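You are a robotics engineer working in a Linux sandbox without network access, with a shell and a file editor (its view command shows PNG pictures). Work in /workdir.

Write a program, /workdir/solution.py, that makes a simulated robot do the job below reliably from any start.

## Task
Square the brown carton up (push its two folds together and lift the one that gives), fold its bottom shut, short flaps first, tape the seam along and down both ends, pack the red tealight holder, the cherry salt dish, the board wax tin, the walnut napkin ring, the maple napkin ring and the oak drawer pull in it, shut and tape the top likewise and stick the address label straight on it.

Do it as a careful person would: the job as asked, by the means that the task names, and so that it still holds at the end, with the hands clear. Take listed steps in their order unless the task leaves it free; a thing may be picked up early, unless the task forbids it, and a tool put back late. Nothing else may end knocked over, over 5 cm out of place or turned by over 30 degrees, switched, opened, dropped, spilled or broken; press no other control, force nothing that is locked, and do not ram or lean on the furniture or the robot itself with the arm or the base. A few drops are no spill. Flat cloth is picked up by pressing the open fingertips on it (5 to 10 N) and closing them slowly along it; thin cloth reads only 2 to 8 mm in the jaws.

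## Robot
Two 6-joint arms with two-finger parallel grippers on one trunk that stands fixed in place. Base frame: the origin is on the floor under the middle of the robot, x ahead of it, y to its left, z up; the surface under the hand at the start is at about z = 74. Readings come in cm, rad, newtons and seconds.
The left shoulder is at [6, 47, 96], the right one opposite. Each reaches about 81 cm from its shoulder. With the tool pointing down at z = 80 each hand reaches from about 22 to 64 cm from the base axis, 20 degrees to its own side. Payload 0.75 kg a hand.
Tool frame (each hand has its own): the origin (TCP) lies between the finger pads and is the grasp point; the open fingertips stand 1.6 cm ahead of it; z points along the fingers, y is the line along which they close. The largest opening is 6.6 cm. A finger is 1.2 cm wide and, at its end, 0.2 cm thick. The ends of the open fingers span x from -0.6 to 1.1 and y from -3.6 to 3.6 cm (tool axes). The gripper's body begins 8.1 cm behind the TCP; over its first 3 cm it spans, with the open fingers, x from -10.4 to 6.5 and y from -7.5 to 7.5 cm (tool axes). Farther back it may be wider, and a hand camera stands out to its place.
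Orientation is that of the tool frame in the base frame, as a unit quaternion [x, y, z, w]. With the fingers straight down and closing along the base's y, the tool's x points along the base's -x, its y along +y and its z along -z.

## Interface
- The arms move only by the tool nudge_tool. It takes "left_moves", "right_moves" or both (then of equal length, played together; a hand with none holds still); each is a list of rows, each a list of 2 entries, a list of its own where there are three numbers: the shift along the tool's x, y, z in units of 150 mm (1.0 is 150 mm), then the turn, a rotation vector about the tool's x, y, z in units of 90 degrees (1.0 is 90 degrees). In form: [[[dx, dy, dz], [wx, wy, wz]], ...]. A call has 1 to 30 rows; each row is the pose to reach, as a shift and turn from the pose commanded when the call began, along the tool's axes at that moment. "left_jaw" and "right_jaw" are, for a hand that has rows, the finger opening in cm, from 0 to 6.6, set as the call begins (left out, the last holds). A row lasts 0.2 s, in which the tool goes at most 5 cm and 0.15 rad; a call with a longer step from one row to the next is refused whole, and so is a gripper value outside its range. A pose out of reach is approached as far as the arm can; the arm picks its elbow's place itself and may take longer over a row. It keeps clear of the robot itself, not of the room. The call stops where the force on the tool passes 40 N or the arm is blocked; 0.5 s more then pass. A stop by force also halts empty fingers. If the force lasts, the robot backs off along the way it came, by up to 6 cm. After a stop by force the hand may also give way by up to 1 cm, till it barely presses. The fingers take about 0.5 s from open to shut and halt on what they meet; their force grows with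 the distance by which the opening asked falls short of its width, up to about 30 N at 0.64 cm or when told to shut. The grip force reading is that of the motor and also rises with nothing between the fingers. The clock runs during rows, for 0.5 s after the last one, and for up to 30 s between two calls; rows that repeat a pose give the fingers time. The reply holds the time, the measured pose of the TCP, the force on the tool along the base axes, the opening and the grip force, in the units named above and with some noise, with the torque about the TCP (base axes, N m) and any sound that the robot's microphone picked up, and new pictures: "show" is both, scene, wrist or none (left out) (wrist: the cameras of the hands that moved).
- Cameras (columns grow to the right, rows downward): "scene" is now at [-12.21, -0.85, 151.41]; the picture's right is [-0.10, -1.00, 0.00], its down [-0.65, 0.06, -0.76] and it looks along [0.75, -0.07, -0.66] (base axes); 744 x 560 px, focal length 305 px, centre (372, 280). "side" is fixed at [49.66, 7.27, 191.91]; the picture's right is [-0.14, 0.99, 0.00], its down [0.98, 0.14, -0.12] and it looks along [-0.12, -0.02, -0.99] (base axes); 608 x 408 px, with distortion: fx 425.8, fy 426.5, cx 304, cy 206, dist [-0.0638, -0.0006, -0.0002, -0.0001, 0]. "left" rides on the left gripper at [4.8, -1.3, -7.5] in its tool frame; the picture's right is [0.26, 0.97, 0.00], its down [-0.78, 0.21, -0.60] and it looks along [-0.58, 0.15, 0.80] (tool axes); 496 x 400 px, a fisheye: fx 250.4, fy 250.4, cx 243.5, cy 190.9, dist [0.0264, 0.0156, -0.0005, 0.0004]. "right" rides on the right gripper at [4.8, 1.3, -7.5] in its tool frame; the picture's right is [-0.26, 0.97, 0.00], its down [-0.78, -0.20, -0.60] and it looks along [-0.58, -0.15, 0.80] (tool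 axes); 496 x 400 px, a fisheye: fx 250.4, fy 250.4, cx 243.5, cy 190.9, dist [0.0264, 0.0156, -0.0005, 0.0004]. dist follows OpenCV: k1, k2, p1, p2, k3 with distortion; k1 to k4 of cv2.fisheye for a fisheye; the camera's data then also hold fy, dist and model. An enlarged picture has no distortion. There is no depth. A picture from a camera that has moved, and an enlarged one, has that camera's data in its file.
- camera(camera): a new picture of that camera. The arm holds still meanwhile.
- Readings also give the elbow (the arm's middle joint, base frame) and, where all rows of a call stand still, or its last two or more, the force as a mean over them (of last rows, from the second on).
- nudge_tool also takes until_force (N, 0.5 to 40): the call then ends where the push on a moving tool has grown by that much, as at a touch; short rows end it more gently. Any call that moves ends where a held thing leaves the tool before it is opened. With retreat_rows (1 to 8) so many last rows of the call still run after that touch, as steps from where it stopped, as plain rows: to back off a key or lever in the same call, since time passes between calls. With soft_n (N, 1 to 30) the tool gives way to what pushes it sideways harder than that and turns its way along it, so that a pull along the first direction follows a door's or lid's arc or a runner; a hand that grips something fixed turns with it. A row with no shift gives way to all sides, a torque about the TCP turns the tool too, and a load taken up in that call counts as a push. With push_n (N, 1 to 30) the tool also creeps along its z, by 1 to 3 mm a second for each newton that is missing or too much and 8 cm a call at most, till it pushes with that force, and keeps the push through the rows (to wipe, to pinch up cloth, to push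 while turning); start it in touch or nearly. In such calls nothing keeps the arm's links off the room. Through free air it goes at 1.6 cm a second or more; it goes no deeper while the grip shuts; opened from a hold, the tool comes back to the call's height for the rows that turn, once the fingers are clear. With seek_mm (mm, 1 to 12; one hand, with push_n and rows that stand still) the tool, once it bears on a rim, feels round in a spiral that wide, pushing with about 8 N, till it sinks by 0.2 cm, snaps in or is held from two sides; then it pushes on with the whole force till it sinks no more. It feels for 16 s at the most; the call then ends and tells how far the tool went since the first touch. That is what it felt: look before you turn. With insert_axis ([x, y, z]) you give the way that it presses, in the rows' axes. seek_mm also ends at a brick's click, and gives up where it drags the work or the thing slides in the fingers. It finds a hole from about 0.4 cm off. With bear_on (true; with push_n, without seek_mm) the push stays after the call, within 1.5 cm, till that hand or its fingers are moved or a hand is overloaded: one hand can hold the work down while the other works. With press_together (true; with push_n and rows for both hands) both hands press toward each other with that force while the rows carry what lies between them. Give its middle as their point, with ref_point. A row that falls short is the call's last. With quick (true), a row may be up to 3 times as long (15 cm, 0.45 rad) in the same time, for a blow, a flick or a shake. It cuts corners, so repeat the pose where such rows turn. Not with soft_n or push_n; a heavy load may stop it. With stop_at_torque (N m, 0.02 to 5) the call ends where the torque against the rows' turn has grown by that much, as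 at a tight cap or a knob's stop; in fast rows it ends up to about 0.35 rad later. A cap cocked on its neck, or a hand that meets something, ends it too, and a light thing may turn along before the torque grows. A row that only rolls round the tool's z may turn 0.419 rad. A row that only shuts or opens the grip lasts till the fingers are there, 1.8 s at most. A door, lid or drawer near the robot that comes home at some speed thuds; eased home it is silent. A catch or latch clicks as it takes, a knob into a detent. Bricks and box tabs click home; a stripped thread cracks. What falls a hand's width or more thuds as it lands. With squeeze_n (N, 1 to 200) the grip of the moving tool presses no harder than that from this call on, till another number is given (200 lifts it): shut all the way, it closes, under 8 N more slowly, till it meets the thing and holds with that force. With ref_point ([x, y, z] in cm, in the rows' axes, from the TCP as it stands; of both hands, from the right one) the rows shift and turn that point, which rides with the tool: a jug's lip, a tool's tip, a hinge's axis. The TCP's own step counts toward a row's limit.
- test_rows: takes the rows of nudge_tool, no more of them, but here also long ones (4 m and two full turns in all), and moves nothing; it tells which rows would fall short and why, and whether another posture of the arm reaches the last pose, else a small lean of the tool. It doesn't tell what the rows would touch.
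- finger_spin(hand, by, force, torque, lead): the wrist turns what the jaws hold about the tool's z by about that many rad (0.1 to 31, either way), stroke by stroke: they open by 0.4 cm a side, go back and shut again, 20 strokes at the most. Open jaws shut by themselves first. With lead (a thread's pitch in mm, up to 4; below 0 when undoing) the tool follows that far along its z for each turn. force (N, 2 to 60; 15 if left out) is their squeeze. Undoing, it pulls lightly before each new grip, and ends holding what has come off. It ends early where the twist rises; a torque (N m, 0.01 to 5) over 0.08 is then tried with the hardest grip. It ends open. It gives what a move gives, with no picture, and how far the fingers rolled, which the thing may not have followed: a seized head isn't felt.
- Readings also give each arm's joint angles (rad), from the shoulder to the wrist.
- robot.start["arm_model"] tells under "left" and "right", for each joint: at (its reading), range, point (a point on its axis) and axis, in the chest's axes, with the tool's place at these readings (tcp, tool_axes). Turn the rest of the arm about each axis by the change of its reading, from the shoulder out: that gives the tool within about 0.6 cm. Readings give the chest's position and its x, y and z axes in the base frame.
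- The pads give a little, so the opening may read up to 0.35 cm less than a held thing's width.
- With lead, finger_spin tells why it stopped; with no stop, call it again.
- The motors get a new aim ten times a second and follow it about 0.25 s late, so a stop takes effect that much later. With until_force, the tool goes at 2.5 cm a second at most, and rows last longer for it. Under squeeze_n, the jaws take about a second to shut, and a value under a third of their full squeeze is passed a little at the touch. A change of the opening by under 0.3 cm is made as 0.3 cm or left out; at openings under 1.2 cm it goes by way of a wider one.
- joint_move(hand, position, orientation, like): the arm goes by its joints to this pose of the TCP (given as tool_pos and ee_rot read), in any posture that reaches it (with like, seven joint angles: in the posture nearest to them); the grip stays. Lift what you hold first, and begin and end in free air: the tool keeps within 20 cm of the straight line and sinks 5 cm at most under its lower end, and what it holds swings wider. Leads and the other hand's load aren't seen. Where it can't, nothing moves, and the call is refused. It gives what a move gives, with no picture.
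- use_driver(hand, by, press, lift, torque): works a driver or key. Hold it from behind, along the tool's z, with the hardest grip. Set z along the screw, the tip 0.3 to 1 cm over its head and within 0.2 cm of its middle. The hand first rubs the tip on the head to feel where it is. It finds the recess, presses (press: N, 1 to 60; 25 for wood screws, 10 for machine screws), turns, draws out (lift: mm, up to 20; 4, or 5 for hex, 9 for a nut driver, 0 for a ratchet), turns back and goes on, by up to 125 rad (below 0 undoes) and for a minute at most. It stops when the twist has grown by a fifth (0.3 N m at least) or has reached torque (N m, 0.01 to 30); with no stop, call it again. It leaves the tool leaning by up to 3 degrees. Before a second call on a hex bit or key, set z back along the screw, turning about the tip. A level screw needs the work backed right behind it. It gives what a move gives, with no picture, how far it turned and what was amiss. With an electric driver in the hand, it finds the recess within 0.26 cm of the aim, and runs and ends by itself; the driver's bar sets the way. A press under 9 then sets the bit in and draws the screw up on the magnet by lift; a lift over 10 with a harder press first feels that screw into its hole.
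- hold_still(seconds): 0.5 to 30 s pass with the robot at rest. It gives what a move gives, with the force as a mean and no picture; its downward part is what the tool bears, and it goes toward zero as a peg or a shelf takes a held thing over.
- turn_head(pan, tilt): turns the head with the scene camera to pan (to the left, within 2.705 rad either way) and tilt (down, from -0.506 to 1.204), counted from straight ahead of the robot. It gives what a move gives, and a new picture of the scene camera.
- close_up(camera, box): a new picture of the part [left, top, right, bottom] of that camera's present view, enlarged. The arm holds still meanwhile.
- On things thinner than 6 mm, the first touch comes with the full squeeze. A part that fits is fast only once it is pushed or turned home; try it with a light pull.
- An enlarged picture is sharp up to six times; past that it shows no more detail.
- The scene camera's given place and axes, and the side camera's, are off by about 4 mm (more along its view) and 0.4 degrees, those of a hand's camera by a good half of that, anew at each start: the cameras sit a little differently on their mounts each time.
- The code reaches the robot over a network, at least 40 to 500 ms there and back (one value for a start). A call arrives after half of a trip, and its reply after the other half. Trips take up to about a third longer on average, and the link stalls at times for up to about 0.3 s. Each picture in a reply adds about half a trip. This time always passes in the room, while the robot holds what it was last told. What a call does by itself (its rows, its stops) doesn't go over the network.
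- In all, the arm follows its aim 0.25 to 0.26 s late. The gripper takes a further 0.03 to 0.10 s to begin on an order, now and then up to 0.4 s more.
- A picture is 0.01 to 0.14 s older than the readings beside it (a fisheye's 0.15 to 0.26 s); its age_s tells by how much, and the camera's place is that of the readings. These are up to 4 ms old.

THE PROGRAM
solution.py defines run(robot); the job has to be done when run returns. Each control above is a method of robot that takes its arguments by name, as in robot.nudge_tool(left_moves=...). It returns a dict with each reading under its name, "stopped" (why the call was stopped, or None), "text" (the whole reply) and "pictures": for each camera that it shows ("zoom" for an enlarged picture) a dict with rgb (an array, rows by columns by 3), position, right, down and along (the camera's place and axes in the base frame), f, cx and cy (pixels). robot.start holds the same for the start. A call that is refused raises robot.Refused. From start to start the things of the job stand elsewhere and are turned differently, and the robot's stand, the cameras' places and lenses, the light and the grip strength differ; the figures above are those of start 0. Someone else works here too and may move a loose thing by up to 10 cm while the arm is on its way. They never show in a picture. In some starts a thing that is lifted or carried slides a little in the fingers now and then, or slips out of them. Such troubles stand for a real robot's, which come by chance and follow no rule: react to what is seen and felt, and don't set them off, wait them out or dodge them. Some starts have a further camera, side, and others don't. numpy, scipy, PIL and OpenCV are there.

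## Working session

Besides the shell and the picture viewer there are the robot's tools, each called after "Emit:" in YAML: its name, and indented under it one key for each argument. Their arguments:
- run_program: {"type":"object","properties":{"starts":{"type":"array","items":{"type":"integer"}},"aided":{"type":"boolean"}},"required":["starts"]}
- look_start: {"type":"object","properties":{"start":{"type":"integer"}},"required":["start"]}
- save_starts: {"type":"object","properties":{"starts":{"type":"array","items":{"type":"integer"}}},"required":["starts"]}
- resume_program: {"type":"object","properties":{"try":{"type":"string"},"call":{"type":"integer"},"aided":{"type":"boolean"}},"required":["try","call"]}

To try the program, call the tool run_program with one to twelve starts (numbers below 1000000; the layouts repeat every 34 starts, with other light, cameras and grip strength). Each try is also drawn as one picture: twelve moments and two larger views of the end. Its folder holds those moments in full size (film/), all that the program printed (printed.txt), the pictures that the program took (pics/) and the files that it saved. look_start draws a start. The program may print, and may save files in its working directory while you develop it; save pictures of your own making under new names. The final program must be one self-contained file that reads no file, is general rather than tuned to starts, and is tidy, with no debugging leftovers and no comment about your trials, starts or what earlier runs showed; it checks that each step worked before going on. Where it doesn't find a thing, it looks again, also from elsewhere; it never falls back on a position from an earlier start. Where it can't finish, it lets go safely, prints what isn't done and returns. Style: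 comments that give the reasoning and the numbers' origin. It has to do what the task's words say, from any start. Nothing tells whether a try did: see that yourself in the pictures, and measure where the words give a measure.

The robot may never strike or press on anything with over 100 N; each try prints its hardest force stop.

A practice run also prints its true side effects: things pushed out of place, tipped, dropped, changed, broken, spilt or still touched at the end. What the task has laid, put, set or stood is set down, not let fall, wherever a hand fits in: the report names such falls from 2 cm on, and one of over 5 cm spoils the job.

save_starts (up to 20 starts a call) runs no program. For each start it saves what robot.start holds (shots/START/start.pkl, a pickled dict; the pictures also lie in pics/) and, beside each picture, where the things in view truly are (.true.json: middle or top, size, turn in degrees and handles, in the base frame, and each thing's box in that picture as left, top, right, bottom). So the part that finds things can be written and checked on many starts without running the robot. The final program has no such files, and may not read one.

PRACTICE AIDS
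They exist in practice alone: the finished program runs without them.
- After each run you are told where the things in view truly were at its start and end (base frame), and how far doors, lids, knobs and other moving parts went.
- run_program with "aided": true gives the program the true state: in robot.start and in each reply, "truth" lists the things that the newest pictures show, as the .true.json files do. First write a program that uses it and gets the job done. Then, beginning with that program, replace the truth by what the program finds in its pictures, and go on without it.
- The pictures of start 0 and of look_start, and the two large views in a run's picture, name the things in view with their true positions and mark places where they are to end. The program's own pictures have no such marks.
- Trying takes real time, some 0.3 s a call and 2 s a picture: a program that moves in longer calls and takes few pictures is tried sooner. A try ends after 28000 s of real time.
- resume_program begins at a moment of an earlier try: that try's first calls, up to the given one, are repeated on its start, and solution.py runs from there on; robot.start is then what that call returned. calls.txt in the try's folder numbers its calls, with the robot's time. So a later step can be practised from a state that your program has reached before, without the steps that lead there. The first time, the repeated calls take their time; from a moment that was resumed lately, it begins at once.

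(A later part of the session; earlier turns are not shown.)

Emit:
run_program:
  starts: [100,101,102,103,104,105,106,107,108,109,110,111]
  aided: false

```text
start 100: the program ran to its end; ended at 1170 s after 514 calls; force stops 0; side effects: none; picture: runs/105_start100/film.png
truly, at the start (base frame, cm): red tealight holder middle [55.2, 43.6, 76.9], turned -84.0 degrees; brown carton inside top [41.8, 13.0, 82.3], turned -99.0 degrees; cherry salt dish middle [38.7, 33.2, 76.7], turned -84.0 degrees; board wax tin middle [56.0, 34.9, 76.3], turned -84.0 degrees; walnut napkin ring middle [37.9, 41.9, 76.7], turned -84.0 degrees; maple napkin ring middle [47.4, 34.0, 76.7], turned -84.0 degrees; oak drawer pull middle [46.5, 42.8, 76.9], turned -84.0 degrees; address label middle [47.8, -43.0, 81.5], turned -89.0 degrees; brown carton back bottom flap middle [34.6, -2.0, 75.1], turned to 0.0 degrees (shut 90.0, open 0.0); brown carton back wall middle [43.6, -3.5, 75.1], turned to 178.0 degrees (shut 90.0, open 0.0); brown carton front bottom flap middle [37.2, 13.7, 74.2], turned to 0.0 degrees (shut 90.0, open 0.0); brown carton left bottom flap middle [38.0, 16.6, 74.8], turned to 0.0 degrees (shut 90.0, open 0.0); order board middle [47.0, 38.4, 74.6], turned -84.0 degrees; brown carton left wall middle [46.7, 15.2, 74.8], turned to 2.0 degrees (shut 90.0, open 0.0); brown carton back top flap middle [52.6, -5.0, 75.1], turned to 0.0 degrees (shut 90.0, open 0.0); brown carton front top flap middle [55.2, 10.8, 74.2], turned to 0.0 degrees (shut 90.0, open 0.0)
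truly, at the end (base frame, cm): brown carton middle [32.3, -4.0, 79.2], turned 144.0 degrees; red tealight holder middle [39.6, 6.9, 76.0], turned -122.0 degrees; brown carton inside top [37.1, 2.6, 74.8], turned 144.0 degrees; cherry salt dish middle [35.9, -0.7, 76.0], turned -76.0 degrees; board wax tin middle [33.3, 9.7, 75.9], turned -70.0 degrees; walnut napkin ring middle [46.0, 0.3, 76.2], turned -82.0 degrees; maple napkin ring middle [41.7, -4.9, 76.2], turned -77.0 degrees; oak drawer pull middle [27.8, 5.1, 76.5], turned -87.0 degrees; address label middle [34.7, -0.5, 84.5], turned 55.0 degrees; order board middle [46.9, 38.4, 74.6], turned -84.0 degrees; label feeder middle [51.1, -42.9, 77.7], turned -89.0 degrees; brown carton right top flap middle [31.3, 7.0, 83.9], turned to 90.0 degrees (shut 90.0, open 0.0); brown carton right wall middle [28.0, 9.3, 79.2], turned to 88.7 degrees (shut 90.0, open 0.0); red tape gun middle [49.1, -24.1, 76.9], turned 0.0 degrees; brown carton back top flap middle [39.3, 6.1, 84.3], turned to 90.2 degrees (shut 90.0, open 0.0)
truly, parts that move: brown carton back bottom flap turns from 90 (shut) to 0 (open) degrees: 0 at the start, -5.7 to 90.5 on the way, 90 at the end; brown carton back wall turns from 90 (shut) to 0 (open) degrees: 178 at the start, 45 to 178 on the way, 91.3 at the end; brown carton front bottom flap turns from 90 (shut) to 0 (open) degrees: 0 at the start, -4.5 to 90.4 on the way, 90 at the end; brown carton left bottom flap turns from 90 (shut) to 0 (open) degrees: 0 at the start, 0 to 151 on the way, 89.7 at the end; brown carton left wall turns from 90 (shut) to 0 (open) degrees: 2 at the start, 2 to 97.7 on the way, 88.7 at the end; brown carton back top flap turns from 90 (shut) to 0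 (open) degrees: 0 at the start, -86.7 to 90.3 on the way, 90.2 at the end; brown carton front top flap turns from 90 (shut) to 0 (open) degrees: 0 at the start, -87.1 to 90.3 on the way, 90.2 at the end; brown carton left top flap turns from 90 (shut) to 0 (open) degrees: 0 at the start, 0 to 138.7 on the way, 90 at the end
Trouble with shutting and taping its top: tape is missing on the seam and the near end.
The carton is packed, taped and labelled.

start 101: the program ran to its end; ended at 936 s after 421 calls; force stops 0; side effects: none; picture: runs/105_start101/film.png
truly, at the start (base frame, cm): brown carton middle [47.0, 6.0, 74.2], turned -90.0 degrees; red tealight holder middle [54.3, 29.5, 76.9], turned 115.0 degrees; brown carton inside top [42.5, 6.0, 82.3], turned -90.0 degrees; cherry salt dish middle [66.3, 44.8, 76.7], turned 115.0 degrees; board wax tin middle [50.5, 37.4, 76.3], turned 115.0 degrees; walnut napkin ring middle [70.0, 36.8, 76.7], turned 115.0 degrees; maple napkin ring middle [58.4, 41.1, 76.7], turned 115.0 degrees; oak drawer pull middle [62.1, 33.1, 76.9], turned 115.0 degrees; address label middle [54.7, -46.0, 81.5], turned -90.0 degrees; brown carton back bottom flap middle [37.9, -10.0, 75.1], turned to 0.0 degrees (shut 90.0, open 0.0); brown carton front bottom flap middle [37.9, 6.0, 74.2], turned to 0.0 degrees (shut 90.0, open 0.0); brown carton left bottom flap middle [38.3, 9.0, 74.8], turned to 0.0 degrees (shut 90.0, open 0.0); brown carton back wall middle [47.0, -10.0, 75.1], turned to 178.0 degrees (shut 90.0, open 0.0); brown carton left wall middle [47.0, 9.0, 74.8], turned to 2.0 degrees (shut 90.0, open 0.0); brown carton back top flap middle [56.1, -10.0, 75.1], turned to 0.0 degrees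 (shut 90.0, open 0.0); brown carton front top flap middle [56.1, 6.0, 74.2], turned to 0.0 degrees (shut 90.0, open 0.0)
truly, at the end (base frame, cm): brown carton middle [31.4, -7.8, 79.2], turned 149.0 degrees; red tealight holder middle [37.1, 3.1, 76.2], turned 150.0 degrees; brown carton inside top [35.6, -0.8, 74.8], turned 149.0 degrees; cherry salt dish middle [34.6, -5.0, 76.0], turned 115.0 degrees; board wax tin middle [31.4, 5.8, 75.9], turned 114.0 degrees; walnut napkin ring middle [44.8, -2.3, 76.2], turned 74.0 degrees; maple napkin ring middle [41.3, -8.0, 76.2], turned 119.0 degrees; oak drawer pull middle [26.2, 0.9, 76.5], turned -155.0 degrees; address label middle [33.6, -4.1, 84.5], turned 58.0 degrees; red tape gun middle [47.9, -31.8, 76.9], turned 1.0 degrees; label feeder middle [58.0, -46.0, 77.7], turned -90.0 degrees
truly, parts that move: brown carton back bottom flap turns from 90 (shut) to 0 (open) degrees: 0 at the start, -6.5 to 90.6 on the way, 90 at the end; brown carton front bottom flap turns from 90 (shut) to 0 (open) degrees: 0 at the start, -5.6 to 90.5 on the way, 90 at the end; brown carton left bottom flap turns from 90 (shut) to 0 (open) degrees: 0 at the start, 0 to 150.3 on the way, 89.7 at the end; brown carton back wall turns from 90 (shut) to 0 (open) degrees: 178 at the start, 45 to 178 on the way, 90.1 at the end; brown carton left wall turns from 90 (shut) to 0 (open) degrees: 2 at the start, 2 to 135 on the way, 89.9 at the end; brown carton back top flap turns from 90 (shut) to 0 (open) degrees: 0 at the start, -85.6 to 90.3 on the way, 90.2 at the end; brown carton front top flap turns from 90 (shut) to 0 (open) degrees: 0 at the start, -87.3 to 90.3 on the way, 90.2 at the end; brown carton left top flap turns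 from 90 (shut) to 0 (open) degrees: 0 at the start, 0 to 140.5 on the way, 90 at the end
The carton is packed, taped and labelled.

start 102: the program ran to its end; ended at 932 s after 428 calls; force stops 0; side effects: none; picture: runs/105_start102/film.png
truly, at the start (base frame, cm): brown carton middle [39.8, 10.7, 74.2], turned -98.0 degrees; red tealight holder middle [53.3, 31.2, 76.9], turned 126.0 degrees; brown carton inside top [35.4, 11.3, 82.3], turned -98.0 degrees; cherry salt dish middle [62.1, 48.6, 76.7], turned 126.0 degrees; board wax tin middle [48.1, 38.3, 76.3], turned 126.0 degrees; walnut napkin ring middle [67.3, 41.5, 76.7], turned 126.0 degrees; maple napkin ring middle [55.1, 43.5, 76.7], turned 126.0 degrees; oak drawer pull middle [60.3, 36.4, 76.9], turned 126.0 degrees; address label middle [55.1, -46.5, 81.5], turned -88.0 degrees; brown carton back bottom flap middle [28.6, -3.9, 75.1], turned to 0.0 degrees (shut 90.0, open 0.0); brown carton back wall middle [37.6, -5.2, 75.1], turned to 178.0 degrees (shut 90.0, open 0.0); brown carton front bottom flap middle [30.8, 11.9, 74.2], turned to 0.0 degrees (shut 90.0, open 0.0); brown carton left bottom flap middle [31.6, 14.8, 74.8], turned to 0.0 degrees (shut 90.0, open 0.0); brown carton left wall middle [40.3, 13.6, 74.8], turned to 2.0 degrees (shut 90.0, open 0.0); brown carton back top flap middle [46.7, -6.4, 75.1], turned to 0.0 degrees (shut 90.0, open 0.0); brown carton front top flap middle [48.9, 9.4, 74.2], turned to 0.0 degrees (shut 90.0, open 0.0)
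truly, at the end (base frame, cm): brown carton middle [32.0, -8.5, 79.2], turned 150.0 degrees; red tealight holder middle [37.9, 3.0, 76.2], turned 155.0 degrees; brown carton inside top [36.1, -1.5, 74.8], turned 150.0 degrees; cherry salt dish middle [35.2, -5.7, 76.1], turned 130.0 degrees; board wax tin middle [31.6, 5.0, 75.9], turned 117.0 degrees; walnut napkin ring middle [45.3, -2.5, 76.2], turned 136.0 degrees; maple napkin ring middle [42.0, -8.4, 76.2], turned 136.0 degrees; oak drawer pull middle [26.6, 0.1, 76.5], turned -172.0 degrees; address label middle [33.7, -4.9, 84.6], turned 62.0 degrees; red tape gun middle [43.6, -27.8, 76.9], turned 4.0 degrees; label feeder middle [58.4, -46.4, 77.7], turned -88.0 degrees; order board middle [57.7, 39.9, 74.6], turned 126.0 degrees; brown carton front top flap middle [34.0, -5.0, 84.3], turned to 90.2 degrees (shut 90.0, open 0.0)
truly, parts that move: brown carton back bottom flap turns from 90 (shut) to 0 (open) degrees: 0 at the start, -5.3 to 90.4 on the way, 90 at the end; brown carton back wall turns from 90 (shut) to 0 (open) degrees: 178 at the start, 45 to 178 on the way, 91.1 at the end; brown carton front bottom flap turns from 90 (shut) to 0 (open) degrees: 0 at the start, -4.4 to 90.4 on the way, 90 at the end; brown carton left bottom flap turns from 90 (shut) to 0 (open) degrees: 0 at the start, 0 to 152.1 on the way, 89.7 at the end; brown carton left wall turns from 90 (shut) to 0 (open) degrees: 2 at the start, 2 to 135 on the way, 88.9 at the end; brown carton back top flap turns from 90 (shut) to 0 (open) degrees: 0 at the start, -86.3 to 90.3 on the way, 90.2 at the end; brown carton front top flap turns from 90 (shut) to 0 (open) degrees: 0 at the start, -86.8 to 90.3 on the way, 90.2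 at the end; brown carton left top flap turns from 90 (shut) to 0 (open) degrees: 0 at the start, 0 to 141.3 on the way, 90 at the end
Trouble with packing the board wax tin: stopped in row 5 (left hand): the held thing left the tool; the commanded pose is now the measured one.
The carton is packed, taped and labelled.

start 103: the program ran to its end; ended at 906 s after 401 calls; force stops 0; side effects: none; picture: runs/105_start103/film.png
truly, at the start (base frame, cm): brown carton middle [46.4, 7.9, 74.2], turned -90.0 degrees; red tealight holder middle [68.3, 33.0, 76.9], turned -138.0 degrees; brown carton inside top [42.0, 7.9, 82.3], turned -90.0 degrees; cherry salt dish middle [50.1, 39.9, 76.7], turned -138.0 degrees; board wax tin middle [61.8, 27.0, 76.3], turned -138.0 degrees; walnut napkin ring middle [56.6, 45.8, 76.7], turned -138.0 degrees; maple napkin ring middle [55.9, 33.5, 76.7], turned -138.0 degrees; oak drawer pull middle [62.4, 39.4, 76.9], turned -138.0 degrees; address label middle [51.3, -45.9, 81.5], turned -92.0 degrees; brown carton back bottom flap middle [37.4, -8.2, 75.1], turned to 0.0 degrees (shut 90.0, open 0.0); brown carton front bottom flap middle [37.3, 7.8, 74.2], turned to 0.0 degrees (shut 90.0, open 0.0); brown carton left bottom flap middle [37.7, 10.8, 74.8], turned to 0.0 degrees (shut 90.0, open 0.0); brown carton left wall middle [46.4, 10.9, 74.8], turned to 2.0 degrees (shut 90.0, open 0.0); brown carton back wall middle [46.5, -8.1, 75.1], turned to 178.0 degrees (shut 90.0, open 0.0); order board middle [59.2, 36.4, 74.6], turned -138.0 degrees; brown carton left top flap middle [55.2, 11.0, 74.8], turned to 0.0 degrees (shut 90.0, open 0.0)
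truly, at the end (base frame, cm): brown carton middle [32.1, -8.6, 79.2], turned 150.0 degrees; red tealight holder middle [38.2, 3.2, 76.2], turned -115.0 degrees; brown carton inside top [36.3, -1.5, 74.8], turned 150.0 degrees; cherry salt dish middle [35.4, -4.8, 76.0], turned -137.0 degrees; board wax tin middle [31.5, 5.1, 75.9], turned -38.0 degrees; walnut napkin ring middle [45.4, -2.7, 76.2], turned -137.0 degrees; maple napkin ring middle [42.1, -8.6, 76.2], turned -140.0 degrees; oak drawer pull middle [26.8, 0.1, 76.5], turned -75.0 degrees; address label middle [34.1, -4.8, 84.5], turned 60.0 degrees; label feeder middle [54.6, -46.0, 77.7], turned -92.0 degrees; red tape gun middle [48.6, -27.5, 76.9], turned -3.0 degrees; brown carton front top flap middle [34.2, -5.1, 84.3], turned to 90.2 degrees (shut 90.0, open 0.0)
truly, parts that move: brown carton back bottom flap turns from 90 (shut) to 0 (open) degrees: 0 at the start, -6.3 to 90.5 on the way, 90 at the end; brown carton front bottom flap turns from 90 (shut) to 0 (open) degrees: 0 at the start, -6.6 to 90.4 on the way, 90 at the end; brown carton left bottom flap turns from 90 (shut) to 0 (open) degrees: 0 at the start, 0 to 151.8 on the way, 89.7 at the end; brown carton left wall turns from 90 (shut) to 0 (open) degrees: 2 at the start, 2 to 135 on the way, 89 at the end; brown carton back wall turns from 90 (shut) to 0 (open) degrees: 178 at the start, 45 to 178 on the way, 91 at the end; brown carton left top flap turns from 90 (shut) to 0 (open) degrees: 0 at the start, 0 to 140.8 on the way, 90 at the end; brown carton front top flap turns from 90 (shut) to 0 (open) degrees: 0 at the start, -86.3 to 90.3 on the way, 90.2 at the end; brown carton right bottom flap turns from 90 (shut) to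 0 (open) degrees: -0 at the start, -0 to 158.7 on the way, 89.9 at the end
The carton is packed, taped and labelled.

start 104: the program ran to its end; ended at 915 s after 413 calls; force stops 0; side effects: none; picture: runs/105_start104/film.png
truly, at the start (base frame, cm): red tealight holder middle [54.6, 38.9, 76.9], turned -88.0 degrees; brown carton inside top [43.1, 7.4, 82.3], turned -99.0 degrees; cherry salt dish middle [37.6, 29.4, 76.7], turned -88.0 degrees; board wax tin middle [55.0, 30.1, 76.3], turned -88.0 degrees; walnut napkin ring middle [37.2, 38.1, 76.7], turned -88.0 degrees; maple napkin ring middle [46.3, 29.7, 76.7], turned -88.0 degrees; oak drawer pull middle [45.9, 38.5, 76.9], turned -88.0 degrees; address label middle [56.0, -47.8, 81.5], turned -126.0 degrees; brown carton back bottom flap middle [36.1, -7.7, 75.1], turned to 0.0 degrees (shut 90.0, open 0.0); order board middle [46.1, 34.1, 74.6], turned -88.0 degrees; brown carton back wall middle [45.1, -9.1, 75.1], turned to 178.0 degrees (shut 90.0, open 0.0); brown carton front bottom flap middle [38.4, 8.1, 74.2], turned to 0.0 degrees (shut 90.0, open 0.0); brown carton left bottom flap middle [39.3, 11.0, 74.8], turned to 0.0 degrees (shut 90.0, open 0.0); brown carton left wall middle [47.9, 9.7, 74.8], turned to 2.0 degrees (shut 90.0, open 0.0); brown carton back top flap middle [54.1, -10.5, 75.1], turned to 0.0 degrees (shut 90.0, open 0.0); red tape gun middle [43.3, -28.1, 76.9], turned -7.0 degrees
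truly, at the end (base frame, cm): brown carton middle [31.2, -7.8, 79.2], turned 149.0 degrees; red tealight holder middle [37.2, 3.5, 76.2], turned -117.0 degrees; brown carton inside top [35.4, -0.8, 74.8], turned 149.0 degrees; cherry salt dish middle [34.2, -5.0, 76.0], turned -89.0 degrees; board wax tin middle [31.2, 5.8, 75.9], turned -49.0 degrees; walnut napkin ring middle [44.7, -2.5, 76.2], turned -78.0 degrees; maple napkin ring middle [41.1, -8.3, 76.2], turned -74.0 degrees; oak drawer pull middle [26.1, 1.0, 76.5], turned -95.0 degrees; address label middle [33.6, -4.1, 84.5], turned 58.0 degrees; red tape gun middle [43.3, -28.1, 76.9], turned -8.0 degrees; order board middle [46.1, 34.1, 74.6], turned -88.0 degrees; label feeder middle [58.7, -49.7, 77.7], turned -126.0 degrees; brown carton front top flap middle [33.3, -4.3, 84.3], turned to 90.2 degrees (shut 90.0, open 0.0)
truly, parts that move: brown carton back bottom flap turns from 90 (shut) to 0 (open) degrees: 0 at the start, -5.1 to 90.6 on the way, 90 at the end; brown carton back wall turns from 90 (shut) to 0 (open) degrees: 178 at the start, 45 to 178 on the way, 89.4 at the end; brown carton front bottom flap turns from 90 (shut) to 0 (open) degrees: 0 at the start, -4.8 to 90.7 on the way, 90 at the end; brown carton left bottom flap turns from 90 (shut) to 0 (open) degrees: 0 at the start, 0 to 151.1 on the way, 89.7 at the end; brown carton left wall turns from 90 (shut) to 0 (open) degrees: 2 at the start, 2 to 135 on the way, 90.6 at the end; brown carton back top flap turns from 90 (shut) to 0 (open) degrees: 0 at the start, -86.8 to 90.3 on the way, 90.2 at the end; brown carton left top flap turns from 90 (shut) to 0 (open) degrees: 0 at the start, 0 to 141.1 on the way, 90 at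 the end; brown carton front top flap turns from 90 (shut) to 0 (open) degrees: 0 at the start, -87 to 90.3 on the way, 90.2 at the end
The carton is packed, taped and labelled.

start 105: the program ran to its end; ended at 1006 s after 430 calls; force stops 0; side effects: none; picture: runs/105_start105/film.png
truly, at the start (base frame, cm): brown carton middle [33.4, 4.9, 74.2], turned -77.0 degrees; red tealight holder middle [37.6, 45.4, 76.9], turned -5.0 degrees; brown carton inside top [29.0, 3.9, 82.3], turned -77.0 degrees; cherry salt dish middle [44.7, 27.3, 76.7], turned -5.0 degrees; board wax tin middle [46.4, 44.6, 76.3], turned -5.0 degrees; walnut napkin ring middle [36.0, 28.1, 76.7], turned -5.0 degrees; maple napkin ring middle [45.5, 36.0, 76.7], turned -5.0 degrees; oak drawer pull middle [36.8, 36.8, 76.9], turned -5.0 degrees; address label middle [45.7, -47.4, 81.5], turned -115.0 degrees; brown carton front bottom flap middle [24.5, 2.8, 74.2], turned to 0.0 degrees (shut 90.0, open 0.0); brown carton left bottom flap middle [24.2, 5.8, 74.8], turned to 0.0 degrees (shut 90.0, open 0.0); brown carton left wall middle [32.7, 7.8, 74.8], turned to 2.0 degrees (shut 90.0, open 0.0); brown carton back bottom flap middle [28.1, -12.8, 75.1], turned to 0.0 degrees (shut 90.0, open 0.0); brown carton back wall middle [37.0, -10.7, 75.1], turned to 178.0 degrees (shut 90.0, open 0.0); order board middle [41.2, 36.4, 74.6], turned -5.0 degrees; brown carton left top flap middle [41.2, 9.8, 74.8], turned to 0.0 degrees (shut 90.0, open 0.0)
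truly, at the end (base frame, cm): brown carton middle [31.3, -8.0, 79.2], turned 148.0 degrees; red tealight holder middle [37.9, 3.7, 76.2], turned -28.0 degrees; brown carton inside top [35.7, -1.0, 74.8], turned 148.0 degrees; cherry salt dish middle [34.6, -5.2, 76.0], turned -11.0 degrees; board wax tin middle [31.6, 5.5, 75.9], turned -8.0 degrees; walnut napkin ring middle [45.1, -2.6, 76.2], turned -69.0 degrees; maple napkin ring middle [41.4, -8.4, 76.2], turned 8.0 degrees; oak drawer pull middle [26.4, 0.9, 76.5], turned -6.0 degrees; address label middle [33.6, -4.4, 84.5], turned 57.0 degrees; red tape gun middle [35.7, -29.8, 76.9], turned 6.0 degrees; order board middle [41.2, 36.4, 74.6], turned -5.0 degrees; label feeder middle [48.7, -48.8, 77.7], turned -115.0 degrees
truly, parts that move: brown carton front bottom flap turns from 90 (shut) to 0 (open) degrees: 0 at the start, -5 to 90.7 on the way, 90 at the end; brown carton left bottom flap turns from 90 (shut) to 0 (open) degrees: 0 at the start, 0 to 148.9 on the way, 89.7 at the end; brown carton left wall turns from 90 (shut) to 0 (open) degrees: 2 at the start, 2 to 135 on the way, 90.5 at the end; brown carton back bottom flap turns from 90 (shut) to 0 (open) degrees: 0 at the start, -5.9 to 90.7 on the way, 90 at the end; brown carton back wall turns from 90 (shut) to 0 (open) degrees: 178 at the start, 45 to 178 on the way, 89.5 at the end; brown carton left top flap turns from 90 (shut) to 0 (open) degrees: 0 at the start, 0 to 140.6 on the way, 90 at the end; brown carton front top flap turns from 90 (shut) to 0 (open) degrees: 0 at the start, -86.6 to 90.4 on the way, 90.2 at the end; brown carton back top flap turns from 90 (shut) to 0 (open) degrees: 0 at the start, -87.5 to 90.4 on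 the way, 90.2 at the end
The carton is packed, taped and labelled.

start 106: the program ran to its end; ended at 1049 s after 412 calls; force stops 0; side effects: none; picture: runs/105_start106/film.png
truly, at the start (base frame, cm): red tealight holder middle [35.0, 35.7, 76.9], turned 107.0 degrees; brown carton inside top [40.0, 14.5, 82.3], turned -106.0 degrees; cherry salt dish middle [49.2, 49.1, 76.7], turned 107.0 degrees; board wax tin middle [32.5, 44.1, 76.3], turned 107.0 degrees; walnut napkin ring middle [51.7, 40.7, 76.7], turned 107.0 degrees; maple napkin ring middle [40.9, 46.6, 76.7], turned 106.0 degrees; oak drawer pull middle [43.3, 38.2, 76.9], turned 107.0 degrees; address label middle [49.7, -41.0, 81.5], turned -90.0 degrees; brown carton back bottom flap middle [31.1, 0.4, 75.1], turned to 0.0 degrees (shut 90.0, open 0.0); brown carton back wall middle [39.9, -2.1, 75.1], turned to 178.0 degrees (shut 90.0, open 0.0); brown carton front bottom flap middle [35.5, 15.8, 74.2], turned to 0.0 degrees (shut 90.0, open 0.0); order board middle [42.1, 42.4, 74.6], turned 107.0 degrees; brown carton left bottom flap middle [36.7, 18.6, 74.8], turned to 0.0 degrees (shut 90.0, open 0.0); brown carton back top flap middle [48.7, -4.6, 75.1], turned to 0.0 degrees (shut 90.0, open 0.0); brown carton left wall middle [45.1, 16.2, 74.8], turned to 2.0 degrees (shut 90.0, open 0.0); brown carton front top flap middle [53.0, 10.8, 74.2], turned to 0.0 degrees (shut 90.0, open 0.0)
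truly, at the end (base frame, cm): brown carton middle [32.9, -8.4, 79.2], turned 151.0 degrees; red tealight holder middle [38.8, 3.3, 76.2], turned 148.0 degrees; brown carton inside top [36.9, -1.3, 74.8], turned 151.0 degrees; cherry salt dish middle [35.6, -5.6, 76.0], turned 106.0 degrees; board wax tin middle [32.1, 5.3, 75.9], turned 107.0 degrees; walnut napkin ring middle [46.0, -2.4, 76.2], turned 136.0 degrees; maple napkin ring middle [42.9, -8.3, 76.2], turned 106.0 degrees; oak drawer pull middle [27.4, 0.2, 76.5], turned 103.0 degrees; address label middle [34.9, -4.8, 84.5], turned 62.0 degrees; order board middle [42.1, 42.4, 74.6], turned 107.0 degrees; red tape gun middle [42.9, -26.8, 76.9], turned 1.0 degrees; label feeder middle [53.0, -41.0, 77.7], turned -90.0 degrees; brown carton front top flap middle [34.9, -4.9, 84.3], turned to 90.2 degrees (shut 90.0, open 0.0)
truly, parts that move: brown carton back bottom flap turns from 90 (shut) to 0 (open) degrees: 0 at the start, -5.2 to 90.4 on the way, 90 at the end; brown carton back wall turns from 90 (shut) to 0 (open) degrees: 178 at the start, 45 to 178 on the way, 91.2 at the end; brown carton front bottom flap turns from 90 (shut) to 0 (open) degrees: 0 at the start, -3.2 to 90.4 on the way, 90 at the end; brown carton left bottom flap turns from 90 (shut) to 0 (open) degrees: 0 at the start, 0 to 149.1 on the way, 89.7 at the end; brown carton back top flap turns from 90 (shut) to 0 (open) degrees: 0 at the start, -86.9 to 90.3 on the way, 90.2 at the end; brown carton left wall turns from 90 (shut) to 0 (open) degrees: 2 at the start, 2 to 135 on the way, 88.8 at the end; brown carton front top flap turns from 90 (shut) to 0 (open) degrees: 0 at the start, -86.6 to 90.3 on the way, 90.2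 at the end; brown carton left top flap turns from 90 (shut) to 0 (open) degrees: 0 at the start, 0 to 141.3 on the way, 90 at the end
The carton is packed, taped and labelled.

start 107: the program ran to its end; ended at 957 s after 413 calls; force stops 0; side effects: none; picture: runs/105_start107/film.png
truly, at the start (base frame, cm): brown carton middle [42.3, 10.5, 74.2], turned -74.0 degrees; red tealight holder middle [46.3, 31.6, 76.9], turned 86.0 degrees; brown carton inside top [38.1, 9.3, 82.3], turned -74.0 degrees; cherry salt dish middle [64.3, 39.0, 76.7], turned 86.0 degrees; board wax tin middle [47.0, 40.4, 76.3], turned 86.0 degrees; walnut napkin ring middle [63.6, 30.3, 76.7], turned 86.0 degrees; maple napkin ring middle [55.6, 39.7, 76.7], turned 86.0 degrees; oak drawer pull middle [55.0, 30.9, 76.9], turned 86.0 degrees; address label middle [51.6, -45.1, 81.5], turned -105.0 degrees; brown carton back bottom flap middle [38.0, -7.4, 75.1], turned to 0.0 degrees (shut 90.0, open 0.0); brown carton front bottom flap middle [33.6, 8.0, 74.2], turned to 0.0 degrees (shut 90.0, open 0.0); brown carton left bottom flap middle [33.1, 11.0, 74.8], turned to 0.0 degrees (shut 90.0, open 0.0); brown carton back wall middle [46.8, -4.8, 75.1], turned to 178.0 degrees (shut 90.0, open 0.0); brown carton left wall middle [41.5, 13.4, 74.8], turned to 2.0 degrees (shut 90.0, open 0.0); brown carton back top flap middle [55.6, -2.3, 75.1], turned to 0.0 degrees (shut 90.0, open 0.0); brown carton front top flap middle [51.1, 13.1, 74.2], turned to 0.0 degrees (shut 90.0, open 0.0)
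truly, at the end (base frame, cm): brown carton middle [32.0, -8.1, 79.2], turned 149.0 degrees; red tealight holder middle [38.0, 3.4, 76.2], turned 62.0 degrees; brown carton inside top [36.1, -1.1, 74.8], turned 149.0 degrees; cherry salt dish middle [34.9, -5.2, 76.0], turned 85.0 degrees; board wax tin middle [31.7, 5.5, 75.9], turned 85.0 degrees; walnut napkin ring middle [45.3, -2.5, 76.2], turned 82.0 degrees; maple napkin ring middle [41.9, -8.3, 76.2], turned 85.0 degrees; oak drawer pull middle [26.7, 0.6, 76.5], turned 137.0 degrees; address label middle [34.2, -4.4, 84.5], turned 58.0 degrees; label feeder middle [54.7, -46.0, 77.7], turned -105.0 degrees; red tape gun middle [50.5, -27.2, 76.9], turned -5.0 degrees; order board middle [55.3, 35.3, 74.6], turned 86.0 degrees
truly, parts that move: brown carton back bottom flap turns from 90 (shut) to 0 (open) degrees: 0 at the start, -5.6 to 90.5 on the way, 90 at the end; brown carton front bottom flap turns from 90 (shut) to 0 (open) degrees: 0 at the start, -3.1 to 90.4 on the way, 90 at the end; brown carton left bottom flap turns from 90 (shut) to 0 (open) degrees: 0 at the start, 0 to 148.6 on the way, 89.7 at the end; brown carton back wall turns from 90 (shut) to 0 (open) degrees: 178 at the start, 45 to 178 on the way, 90.5 at the end; brown carton left wall turns from 90 (shut) to 0 (open) degrees: 2 at the start, 2 to 135 on the way, 89.5 at the end; brown carton back top flap turns from 90 (shut) to 0 (open) degrees: 0 at the start, -86.6 to 90.3 on the way, 90.2 at the end; brown carton front top flap turns from 90 (shut) to 0 (open) degrees: 0 at the start, -86.8 to 90.3 on the way, 90.2 at the end; brown carton left top flap turns from 90 (shut) to 0 (open) degrees: 0 at the start, 0 to 140.6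 on the way, 89.9 at the end
The carton is packed, taped and labelled.

start 108: the program ran to its end; ended at 944 s after 427 calls; force stops 0; side effects: none; picture: runs/105_start108/film.png
truly, at the start (base frame, cm): brown carton middle [43.6, 8.5, 74.2], turned -82.0 degrees; red tealight holder middle [29.4, 48.3, 76.9], turned 11.0 degrees; brown carton inside top [39.2, 7.9, 82.3], turned -82.0 degrees; cherry salt dish middle [41.3, 32.8, 76.7], turned 11.0 degrees; board wax tin middle [38.1, 49.9, 76.3], turned 11.0 degrees; walnut napkin ring middle [32.6, 31.2, 76.7], turned 11.0 degrees; maple napkin ring middle [39.7, 41.3, 76.7], turned 11.0 degrees; oak drawer pull middle [31.0, 39.7, 76.9], turned 11.0 degrees; address label middle [49.3, -48.0, 81.5], turned -87.0 degrees; brown carton front bottom flap middle [34.6, 7.2, 74.2], turned to 0.0 degrees (shut 90.0, open 0.0); brown carton back bottom flap middle [36.7, -8.6, 75.1], turned to 0.0 degrees (shut 90.0, open 0.0); brown carton left bottom flap middle [34.5, 10.3, 74.8], turned to 0.0 degrees (shut 90.0, open 0.0); order board middle [35.3, 40.5, 74.6], turned 11.0 degrees; brown carton left wall middle [43.2, 11.5, 74.8], turned to 2.0 degrees (shut 90.0, open 0.0); brown carton back wall middle [45.8, -7.4, 75.1], turned to 178.0 degrees (shut 90.0, open 0.0); brown carton left top flap middle [51.9, 12.6, 74.8], turned to 0.0 degrees (shut 90.0, open 0.0)
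truly, at the end (base frame, cm): brown carton middle [32.0, -8.3, 79.2], turned 148.0 degrees; red tealight holder middle [38.1, 3.3, 76.2], turned 64.0 degrees; brown carton inside top [36.3, -1.4, 74.8], turned 148.0 degrees; cherry salt dish middle [35.3, -4.8, 76.0], turned 13.0 degrees; board wax tin middle [31.9, 5.5, 75.9], turned 9.0 degrees; walnut napkin ring middle [45.7, -2.5, 76.2], turned 45.0 degrees; maple napkin ring middle [42.0, -8.6, 76.2], turned 43.0 degrees; oak drawer pull middle [26.9, 0.5, 76.5], turned 11.0 degrees; address label middle [34.0, -4.5, 84.6], turned 58.0 degrees; order board middle [35.3, 40.5, 74.6], turned 11.0 degrees; label feeder middle [52.6, -47.9, 77.7], turned -87.0 degrees; red tape gun middle [45.6, -29.7, 76.9], turned -11.0 degrees
truly, parts that move: brown carton front bottom flap turns from 90 (shut) to 0 (open) degrees: 0 at the start, -3.3 to 90.4 on the way, 90 at the end; brown carton back bottom flap turns from 90 (shut) to 0 (open) degrees: 0 at the start, -5.8 to 90.4 on the way, 90 at the end; brown carton left bottom flap turns from 90 (shut) to 0 (open) degrees: 0 at the start, 0 to 149.2 on the way, 89.7 at the end; brown carton left wall turns from 90 (shut) to 0 (open) degrees: 2 at the start, 2 to 135 on the way, 89.1 at the end; brown carton back wall turns from 90 (shut) to 0 (open) degrees: 178 at the start, 45 to 178 on the way, 90.9 at the end; brown carton left top flap turns from 90 (shut) to 0 (open) degrees: 0 at the start, 0 to 141.3 on the way, 90 at the end; brown carton front top flap turns from 90 (shut) to 0 (open) degrees: 0 at the start, -85.8 to 90.3 on the way, 90.2 at the end; brown carton right bottom flap turns from 90 (shut) to 0 (open) degrees: -0 at the start, -0 to 155.3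 on the way, 89.8 at the end
The carton is packed, taped and labelled.

start 109: the program ran to its end; ended at 936 s after 411 calls; force stops 0; side effects: none; picture: runs/105_start109/film.png
truly, at the start (base frame, cm): red tealight holder middle [58.1, 25.1, 76.9], turned 170.0 degrees; brown carton inside top [41.4, 5.4, 82.3], turned -92.0 degrees; cherry salt dish middle [52.5, 43.8, 76.7], turned 170.0 degrees; board wax tin middle [49.4, 26.7, 76.3], turned 170.0 degrees; walnut napkin ring middle [61.2, 42.2, 76.7], turned 170.0 degrees; maple napkin ring middle [51.0, 35.2, 76.7], turned 170.0 degrees; oak drawer pull middle [59.6, 33.7, 76.9], turned 170.0 degrees; address label middle [47.3, -46.3, 81.5], turned -95.0 degrees; brown carton back bottom flap middle [36.3, -10.5, 75.1], turned to 0.0 degrees (shut 90.0, open 0.0); brown carton front bottom flap middle [36.8, 5.5, 74.2], turned to 0.0 degrees (shut 90.0, open 0.0); brown carton left bottom flap middle [37.2, 8.5, 74.8], turned to 0.0 degrees (shut 90.0, open 0.0); brown carton back wall middle [45.5, -10.8, 75.1], turned to 178.0 degrees (shut 90.0, open 0.0); brown carton left wall middle [46.0, 8.2, 74.8], turned to 2.0 degrees (shut 90.0, open 0.0); brown carton back top flap middle [54.6, -11.0, 75.1], turned to 0.0 degrees (shut 90.0, open 0.0); brown carton front top flap middle [55.0, 5.0, 74.2], turned to 0.0 degrees (shut 90.0, open 0.0); brown carton left top flap middle [54.7, 8.0, 74.8], turned to 0.0 degrees (shut 90.0, open 0.0)
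truly, at the end (base frame, cm): brown carton middle [31.9, -8.9, 79.2], turned 149.0 degrees; red tealight holder middle [37.3, 1.4, 76.2], turned 148.0 degrees; brown carton inside top [36.1, -1.9, 74.8], turned 149.0 degrees; cherry salt dish middle [35.1, -6.3, 76.0], turned 165.0 degrees; board wax tin middle [31.9, 4.8, 75.9], turned 169.0 degrees; walnut napkin ring middle [45.4, -3.4, 76.2], turned 164.0 degrees; maple napkin ring middle [41.8, -9.3, 76.2], turned 179.0 degrees; oak drawer pull middle [26.8, -0.1, 76.5], turned -121.0 degrees; address label middle [34.1, -5.3, 84.5], turned 58.0 degrees; label feeder middle [50.5, -46.6, 77.7], turned -95.0 degrees; red tape gun middle [43.6, -28.6, 76.9], turned -11.0 degrees; order board middle [55.3, 34.4, 74.6], turned 170.0 degrees; brown carton front top flap middle [34.0, -5.4, 84.3], turned to 90.2 degrees (shut 90.0, open 0.0)
truly, parts that move: brown carton back bottom flap turns from 90 (shut) to 0 (open) degrees: 0 at the start, -5.1 to 90.5 on the way, 90 at the end; brown carton front bottom flap turns from 90 (shut) to 0 (open) degrees: 0 at the start, -2.7 to 90.4 on the way, 90 at the end; brown carton left bottom flap turns from 90 (shut) to 0 (open) degrees: 0 at the start, 0 to 150.4 on the way, 89.7 at the end; brown carton back wall turns from 90 (shut) to 0 (open) degrees: 178 at the start, 45 to 178 on the way, 90.4 at the end; brown carton left wall turns from 90 (shut) to 0 (open) degrees: 2 at the start, 2 to 135 on the way, 89.6 at the end; brown carton back top flap turns from 90 (shut) to 0 (open) degrees: 0 at the start, -86.8 to 90.3 on the way, 90.2 at the end; brown carton front top flap turns from 90 (shut) to 0 (open) degrees: 0 at the start, -87.6 to 90.3 on the way, 90.2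 at the end; brown carton left top flap turns from 90 (shut) to 0 (open) degrees: 0 at the start, 0 to 140.5 on the way, 90 at the end
The carton is packed, taped and labelled.

start 110: the program ran to its end; ended at 992 s after 418 calls; force stops 0; side effects: none; picture: runs/105_start110/film.png
truly, at the start (base frame, cm): brown carton middle [49.3, 10.0, 74.2], turned -88.0 degrees; red tealight holder middle [44.8, 30.5, 76.9], turned 137.0 degrees; brown carton inside top [44.9, 9.8, 82.3], turned -88.0 degrees; cherry salt dish middle [50.1, 49.3, 76.7], turned 137.0 degrees; board wax tin middle [38.4, 36.5, 76.3], turned 137.0 degrees; walnut napkin ring middle [56.6, 43.3, 76.7], turned 137.0 degrees; maple napkin ring middle [44.2, 42.9, 76.7], turned 137.0 degrees; oak drawer pull middle [50.7, 36.9, 76.9], turned 137.0 degrees; address label middle [60.2, -42.4, 81.5], turned -100.0 degrees; order board middle [47.5, 39.9, 74.6], turned 137.0 degrees; brown carton back bottom flap middle [40.8, -6.4, 75.1], turned to 0.0 degrees (shut 90.0, open 0.0); brown carton front bottom flap middle [40.2, 9.6, 74.2], turned to 0.0 degrees (shut 90.0, open 0.0); brown carton left bottom flap middle [40.5, 12.7, 74.8], turned to 0.0 degrees (shut 90.0, open 0.0); brown carton back wall middle [49.9, -6.0, 75.1], turned to 178.0 degrees (shut 90.0, open 0.0); brown carton left wall middle [49.2, 13.0, 74.8], turned to 2.0 degrees (shut 90.0, open 0.0); red tape gun middle [48.1, -23.5, 76.9], turned 2.0 degrees
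truly, at the end (base frame, cm): brown carton middle [32.4, -7.4, 79.2], turned 151.0 degrees; red tealight holder middle [37.9, 4.3, 76.2], turned 155.0 degrees; brown carton inside top [36.4, -0.3, 74.8], turned 151.0 degrees; cherry salt dish middle [35.1, -4.6, 76.0], turned 139.0 degrees; board wax tin middle [31.9, 6.3, 75.9], turned 137.0 degrees; walnut napkin ring middle [45.5, -1.4, 76.2], turned 136.0 degrees; maple napkin ring middle [42.2, -7.4, 76.2], turned 146.0 degrees; oak drawer pull middle [26.9, 1.2, 76.5], turned 143.0 degrees; address label middle [34.3, -3.6, 84.6], turned 61.0 degrees; order board middle [47.5, 39.9, 74.6], turned 137.0 degrees; red tape gun middle [48.2, -23.6, 76.9], turned 2.0 degrees
truly, parts that move: brown carton back bottom flap turns from 90 (shut) to 0 (open) degrees: 0 at the start, -5 to 90.4 on the way, 90 at the end; brown carton front bottom flap turns from 90 (shut) to 0 (open) degrees: 0 at the start, -4.1 to 90.4 on the way, 90 at the end; brown carton left bottom flap turns from 90 (shut) to 0 (open) degrees: 0 at the start, 0 to 149.1 on the way, 89.7 at the end; brown carton back wall turns from 90 (shut) to 0 (open) degrees: 178 at the start, 45 to 178 on the way, 91.1 at the end; brown carton left wall turns from 90 (shut) to 0 (open) degrees: 2 at the start, 2 to 135 on the way, 88.9 at the end; brown carton left top flap turns from 90 (shut) to 0 (open) degrees: 0 at the start, 0 to 140.6 on the way, 90 at the end; brown carton front top flap turns from 90 (shut) to 0 (open) degrees: 0 at the start, -87.1 to 90.3 on the way, 90.2 at the end; brown carton right bottom flap turns from 90 (shut) to 0 (open) degrees: -0 at the start, -0 to 158.3 on the way, 89.8 at the end
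The carton is packed, taped and labelled.

start 111: the program ran to its end; ended at 973 s after 395 calls; force stops 0; side effects: none; picture: runs/105_start111/film.png
truly, at the start (base frame, cm): brown carton middle [42.8, 8.9, 74.2], turned -101.0 degrees; red tealight holder middle [50.4, 34.1, 76.9], turned 100.0 degrees; brown carton inside top [38.4, 9.8, 82.3], turned -101.0 degrees; cherry salt dish middle [66.1, 45.8, 76.7], turned 100.0 degrees; board wax tin middle [48.9, 42.8, 76.3], turned 100.0 degrees; walnut napkin ring middle [67.6, 37.1, 76.7], turned 100.0 degrees; maple napkin ring middle [57.5, 44.3, 76.7], turned 100.0 degrees; oak drawer pull middle [59.0, 35.6, 76.9], turned 100.0 degrees; address label middle [57.6, -47.2, 81.5], turned -80.0 degrees; brown carton back bottom flap middle [30.7, -5.0, 75.1], turned to 0.0 degrees (shut 90.0, open 0.0); brown carton back wall middle [39.6, -6.7, 75.1], turned to 178.0 degrees (shut 90.0, open 0.0); brown carton front bottom flap middle [33.8, 10.7, 74.2], turned to 0.0 degrees (shut 90.0, open 0.0); brown carton left bottom flap middle [34.8, 13.6, 74.8], turned to 0.0 degrees (shut 90.0, open 0.0); brown carton left wall middle [43.4, 11.9, 74.8], turned to 2.0 degrees (shut 90.0, open 0.0); brown carton back top flap middle [48.6, -8.5, 75.1], turned to 0.0 degrees (shut 90.0, open 0.0); brown carton front top flap middle [51.8, 7.1, 74.2], turned to 0.0 degrees (shut 90.0, open 0.0)
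truly, at the end (base frame, cm): brown carton middle [32.0, -8.1, 79.2], turned 150.0 degrees; red tealight holder middle [37.8, 3.5, 76.2], turned 61.0 degrees; brown carton inside top [36.1, -1.1, 74.8], turned 150.0 degrees; cherry salt dish middle [34.7, -5.2, 76.0], turned 103.0 degrees; board wax tin middle [31.4, 5.3, 75.9], turned 100.0 degrees; walnut napkin ring middle [45.2, -2.4, 76.2], turned 104.0 degrees; maple napkin ring middle [41.9, -8.3, 76.2], turned 103.0 degrees; oak drawer pull middle [26.6, 0.5, 76.5], turned 160.0 degrees; address label middle [34.2, -4.6, 84.5], turned 59.0 degrees; red tape gun middle [49.1, -29.3, 76.9], turned -5.0 degrees; order board middle [58.3, 40.0, 74.6], turned 100.0 degrees; label feeder middle [60.8, -46.6, 77.7], turned -80.0 degrees
truly, parts that move: brown carton back bottom flap turns from 90 (shut) to 0 (open) degrees: 0 at the start, -6.9 to 90.5 on the way, 90 at the end; brown carton back wall turns from 90 (shut) to 0 (open) degrees: 178 at the start, 45 to 178 on the way, 91 at the end; brown carton front bottom flap turns from 90 (shut) to 0 (open) degrees: 0 at the start, -3.8 to 90.4 on the way, 90 at the end; brown carton left bottom flap turns from 90 (shut) to 0 (open) degrees: 0 at the start, 0 to 151.1 on the way, 89.7 at the end; brown carton left wall turns from 90 (shut) to 0 (open) degrees: 2 at the start, 2 to 135 on the way, 89 at the end; brown carton back top flap turns from 90 (shut) to 0 (open) degrees: 0 at the start, -85.8 to 90.3 on the way, 90.2 at the end; brown carton front top flap turns from 90 (shut) to 0 (open) degrees: 0 at the start, -84.9 to 90.3 on the way, 90.2 at the end; brown carton left top flap turns from 90 (shut) to 0 (open) degrees: 0 at the start, 0 to 141.1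 on the way, 89.9 at the end
The carton is packed, taped and labelled.
```

```bash
cd /workdir
cmp solution.py runs/105_start100/solution.py && echo same; ls runs/105_start100 runs/105_start100/film; ls runs/105_start101/pics | grep -v json | tr '\n' ' ' | cut -c1-2500; grep -c . runs/105_start101/calls.txt; sed -n 1,3p runs/105_start101/calls.txt
```

```text
same
runs/105_start100:
calls.txt
film
film.png
pics
printed.txt
solution.py

runs/105_start100/film:
00_0s.png
01_29s.png
02_78s.png
03_117s.png
04_182s.png
05_266s.png
06_415s.png
07_574s.png
08_714s.png
09_840s.png
10_1036s.png
11_1170s.png
000_left.png 000_right.png 000_scene.png 000_side.png 004_scene.png 006_zoom.png 009_zoom.png 011_zoom.png 013_zoom.png 016_zoom.png 018_zoom.png 021_zoom.png 023_zoom.png 025_zoom.png 028_zoom.png 030_zoom.png 033_zoom.png 037_zoom.png 039_zoom.png 041_zoom.png 044_zoom.png 046_zoom.png 049_zoom.png 051_zoom.png 053_zoom.png 056_zoom.png 058_zoom.png 061_zoom.png 063_zoom.png 066_zoom.png 067_zoom.png 068_zoom.png 069_zoom.png 070_zoom.png 071_zoom.png 072_zoom.png 080_zoom.png 088_zoom.png 119_zoom.png 131_zoom.png 132_zoom.png 135_zoom.png 144_zoom.png 160_zoom.png 174_zoom.png 178_zoom.png 186_zoom.png 224_zoom.png 227_zoom.png 247_zoom.png 256_zoom.png 264_zoom.png 266_zoom.png 269_zoom.png 280_zoom.png 283_zoom.png 294_zoom.png 297_zoom.png 308_zoom.png 311_zoom.png 323_zoom.png 326_zoom.png 338_zoom.png 341_zoom.png 350_zoom.png 352_zoom.png 367_zoom.png 380_zoom.png 383_zoom.png 391_zoom.png 428_zoom.png 431_zoom.png 434_zoom.png 436_zoom.png 445_zoom.png 446_zoom.png 454_zoom.png 474_zoom.png 
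421
1 3.2 s nudge_tool
2 4.0 s joint_move
3 4.8 s joint_move
```

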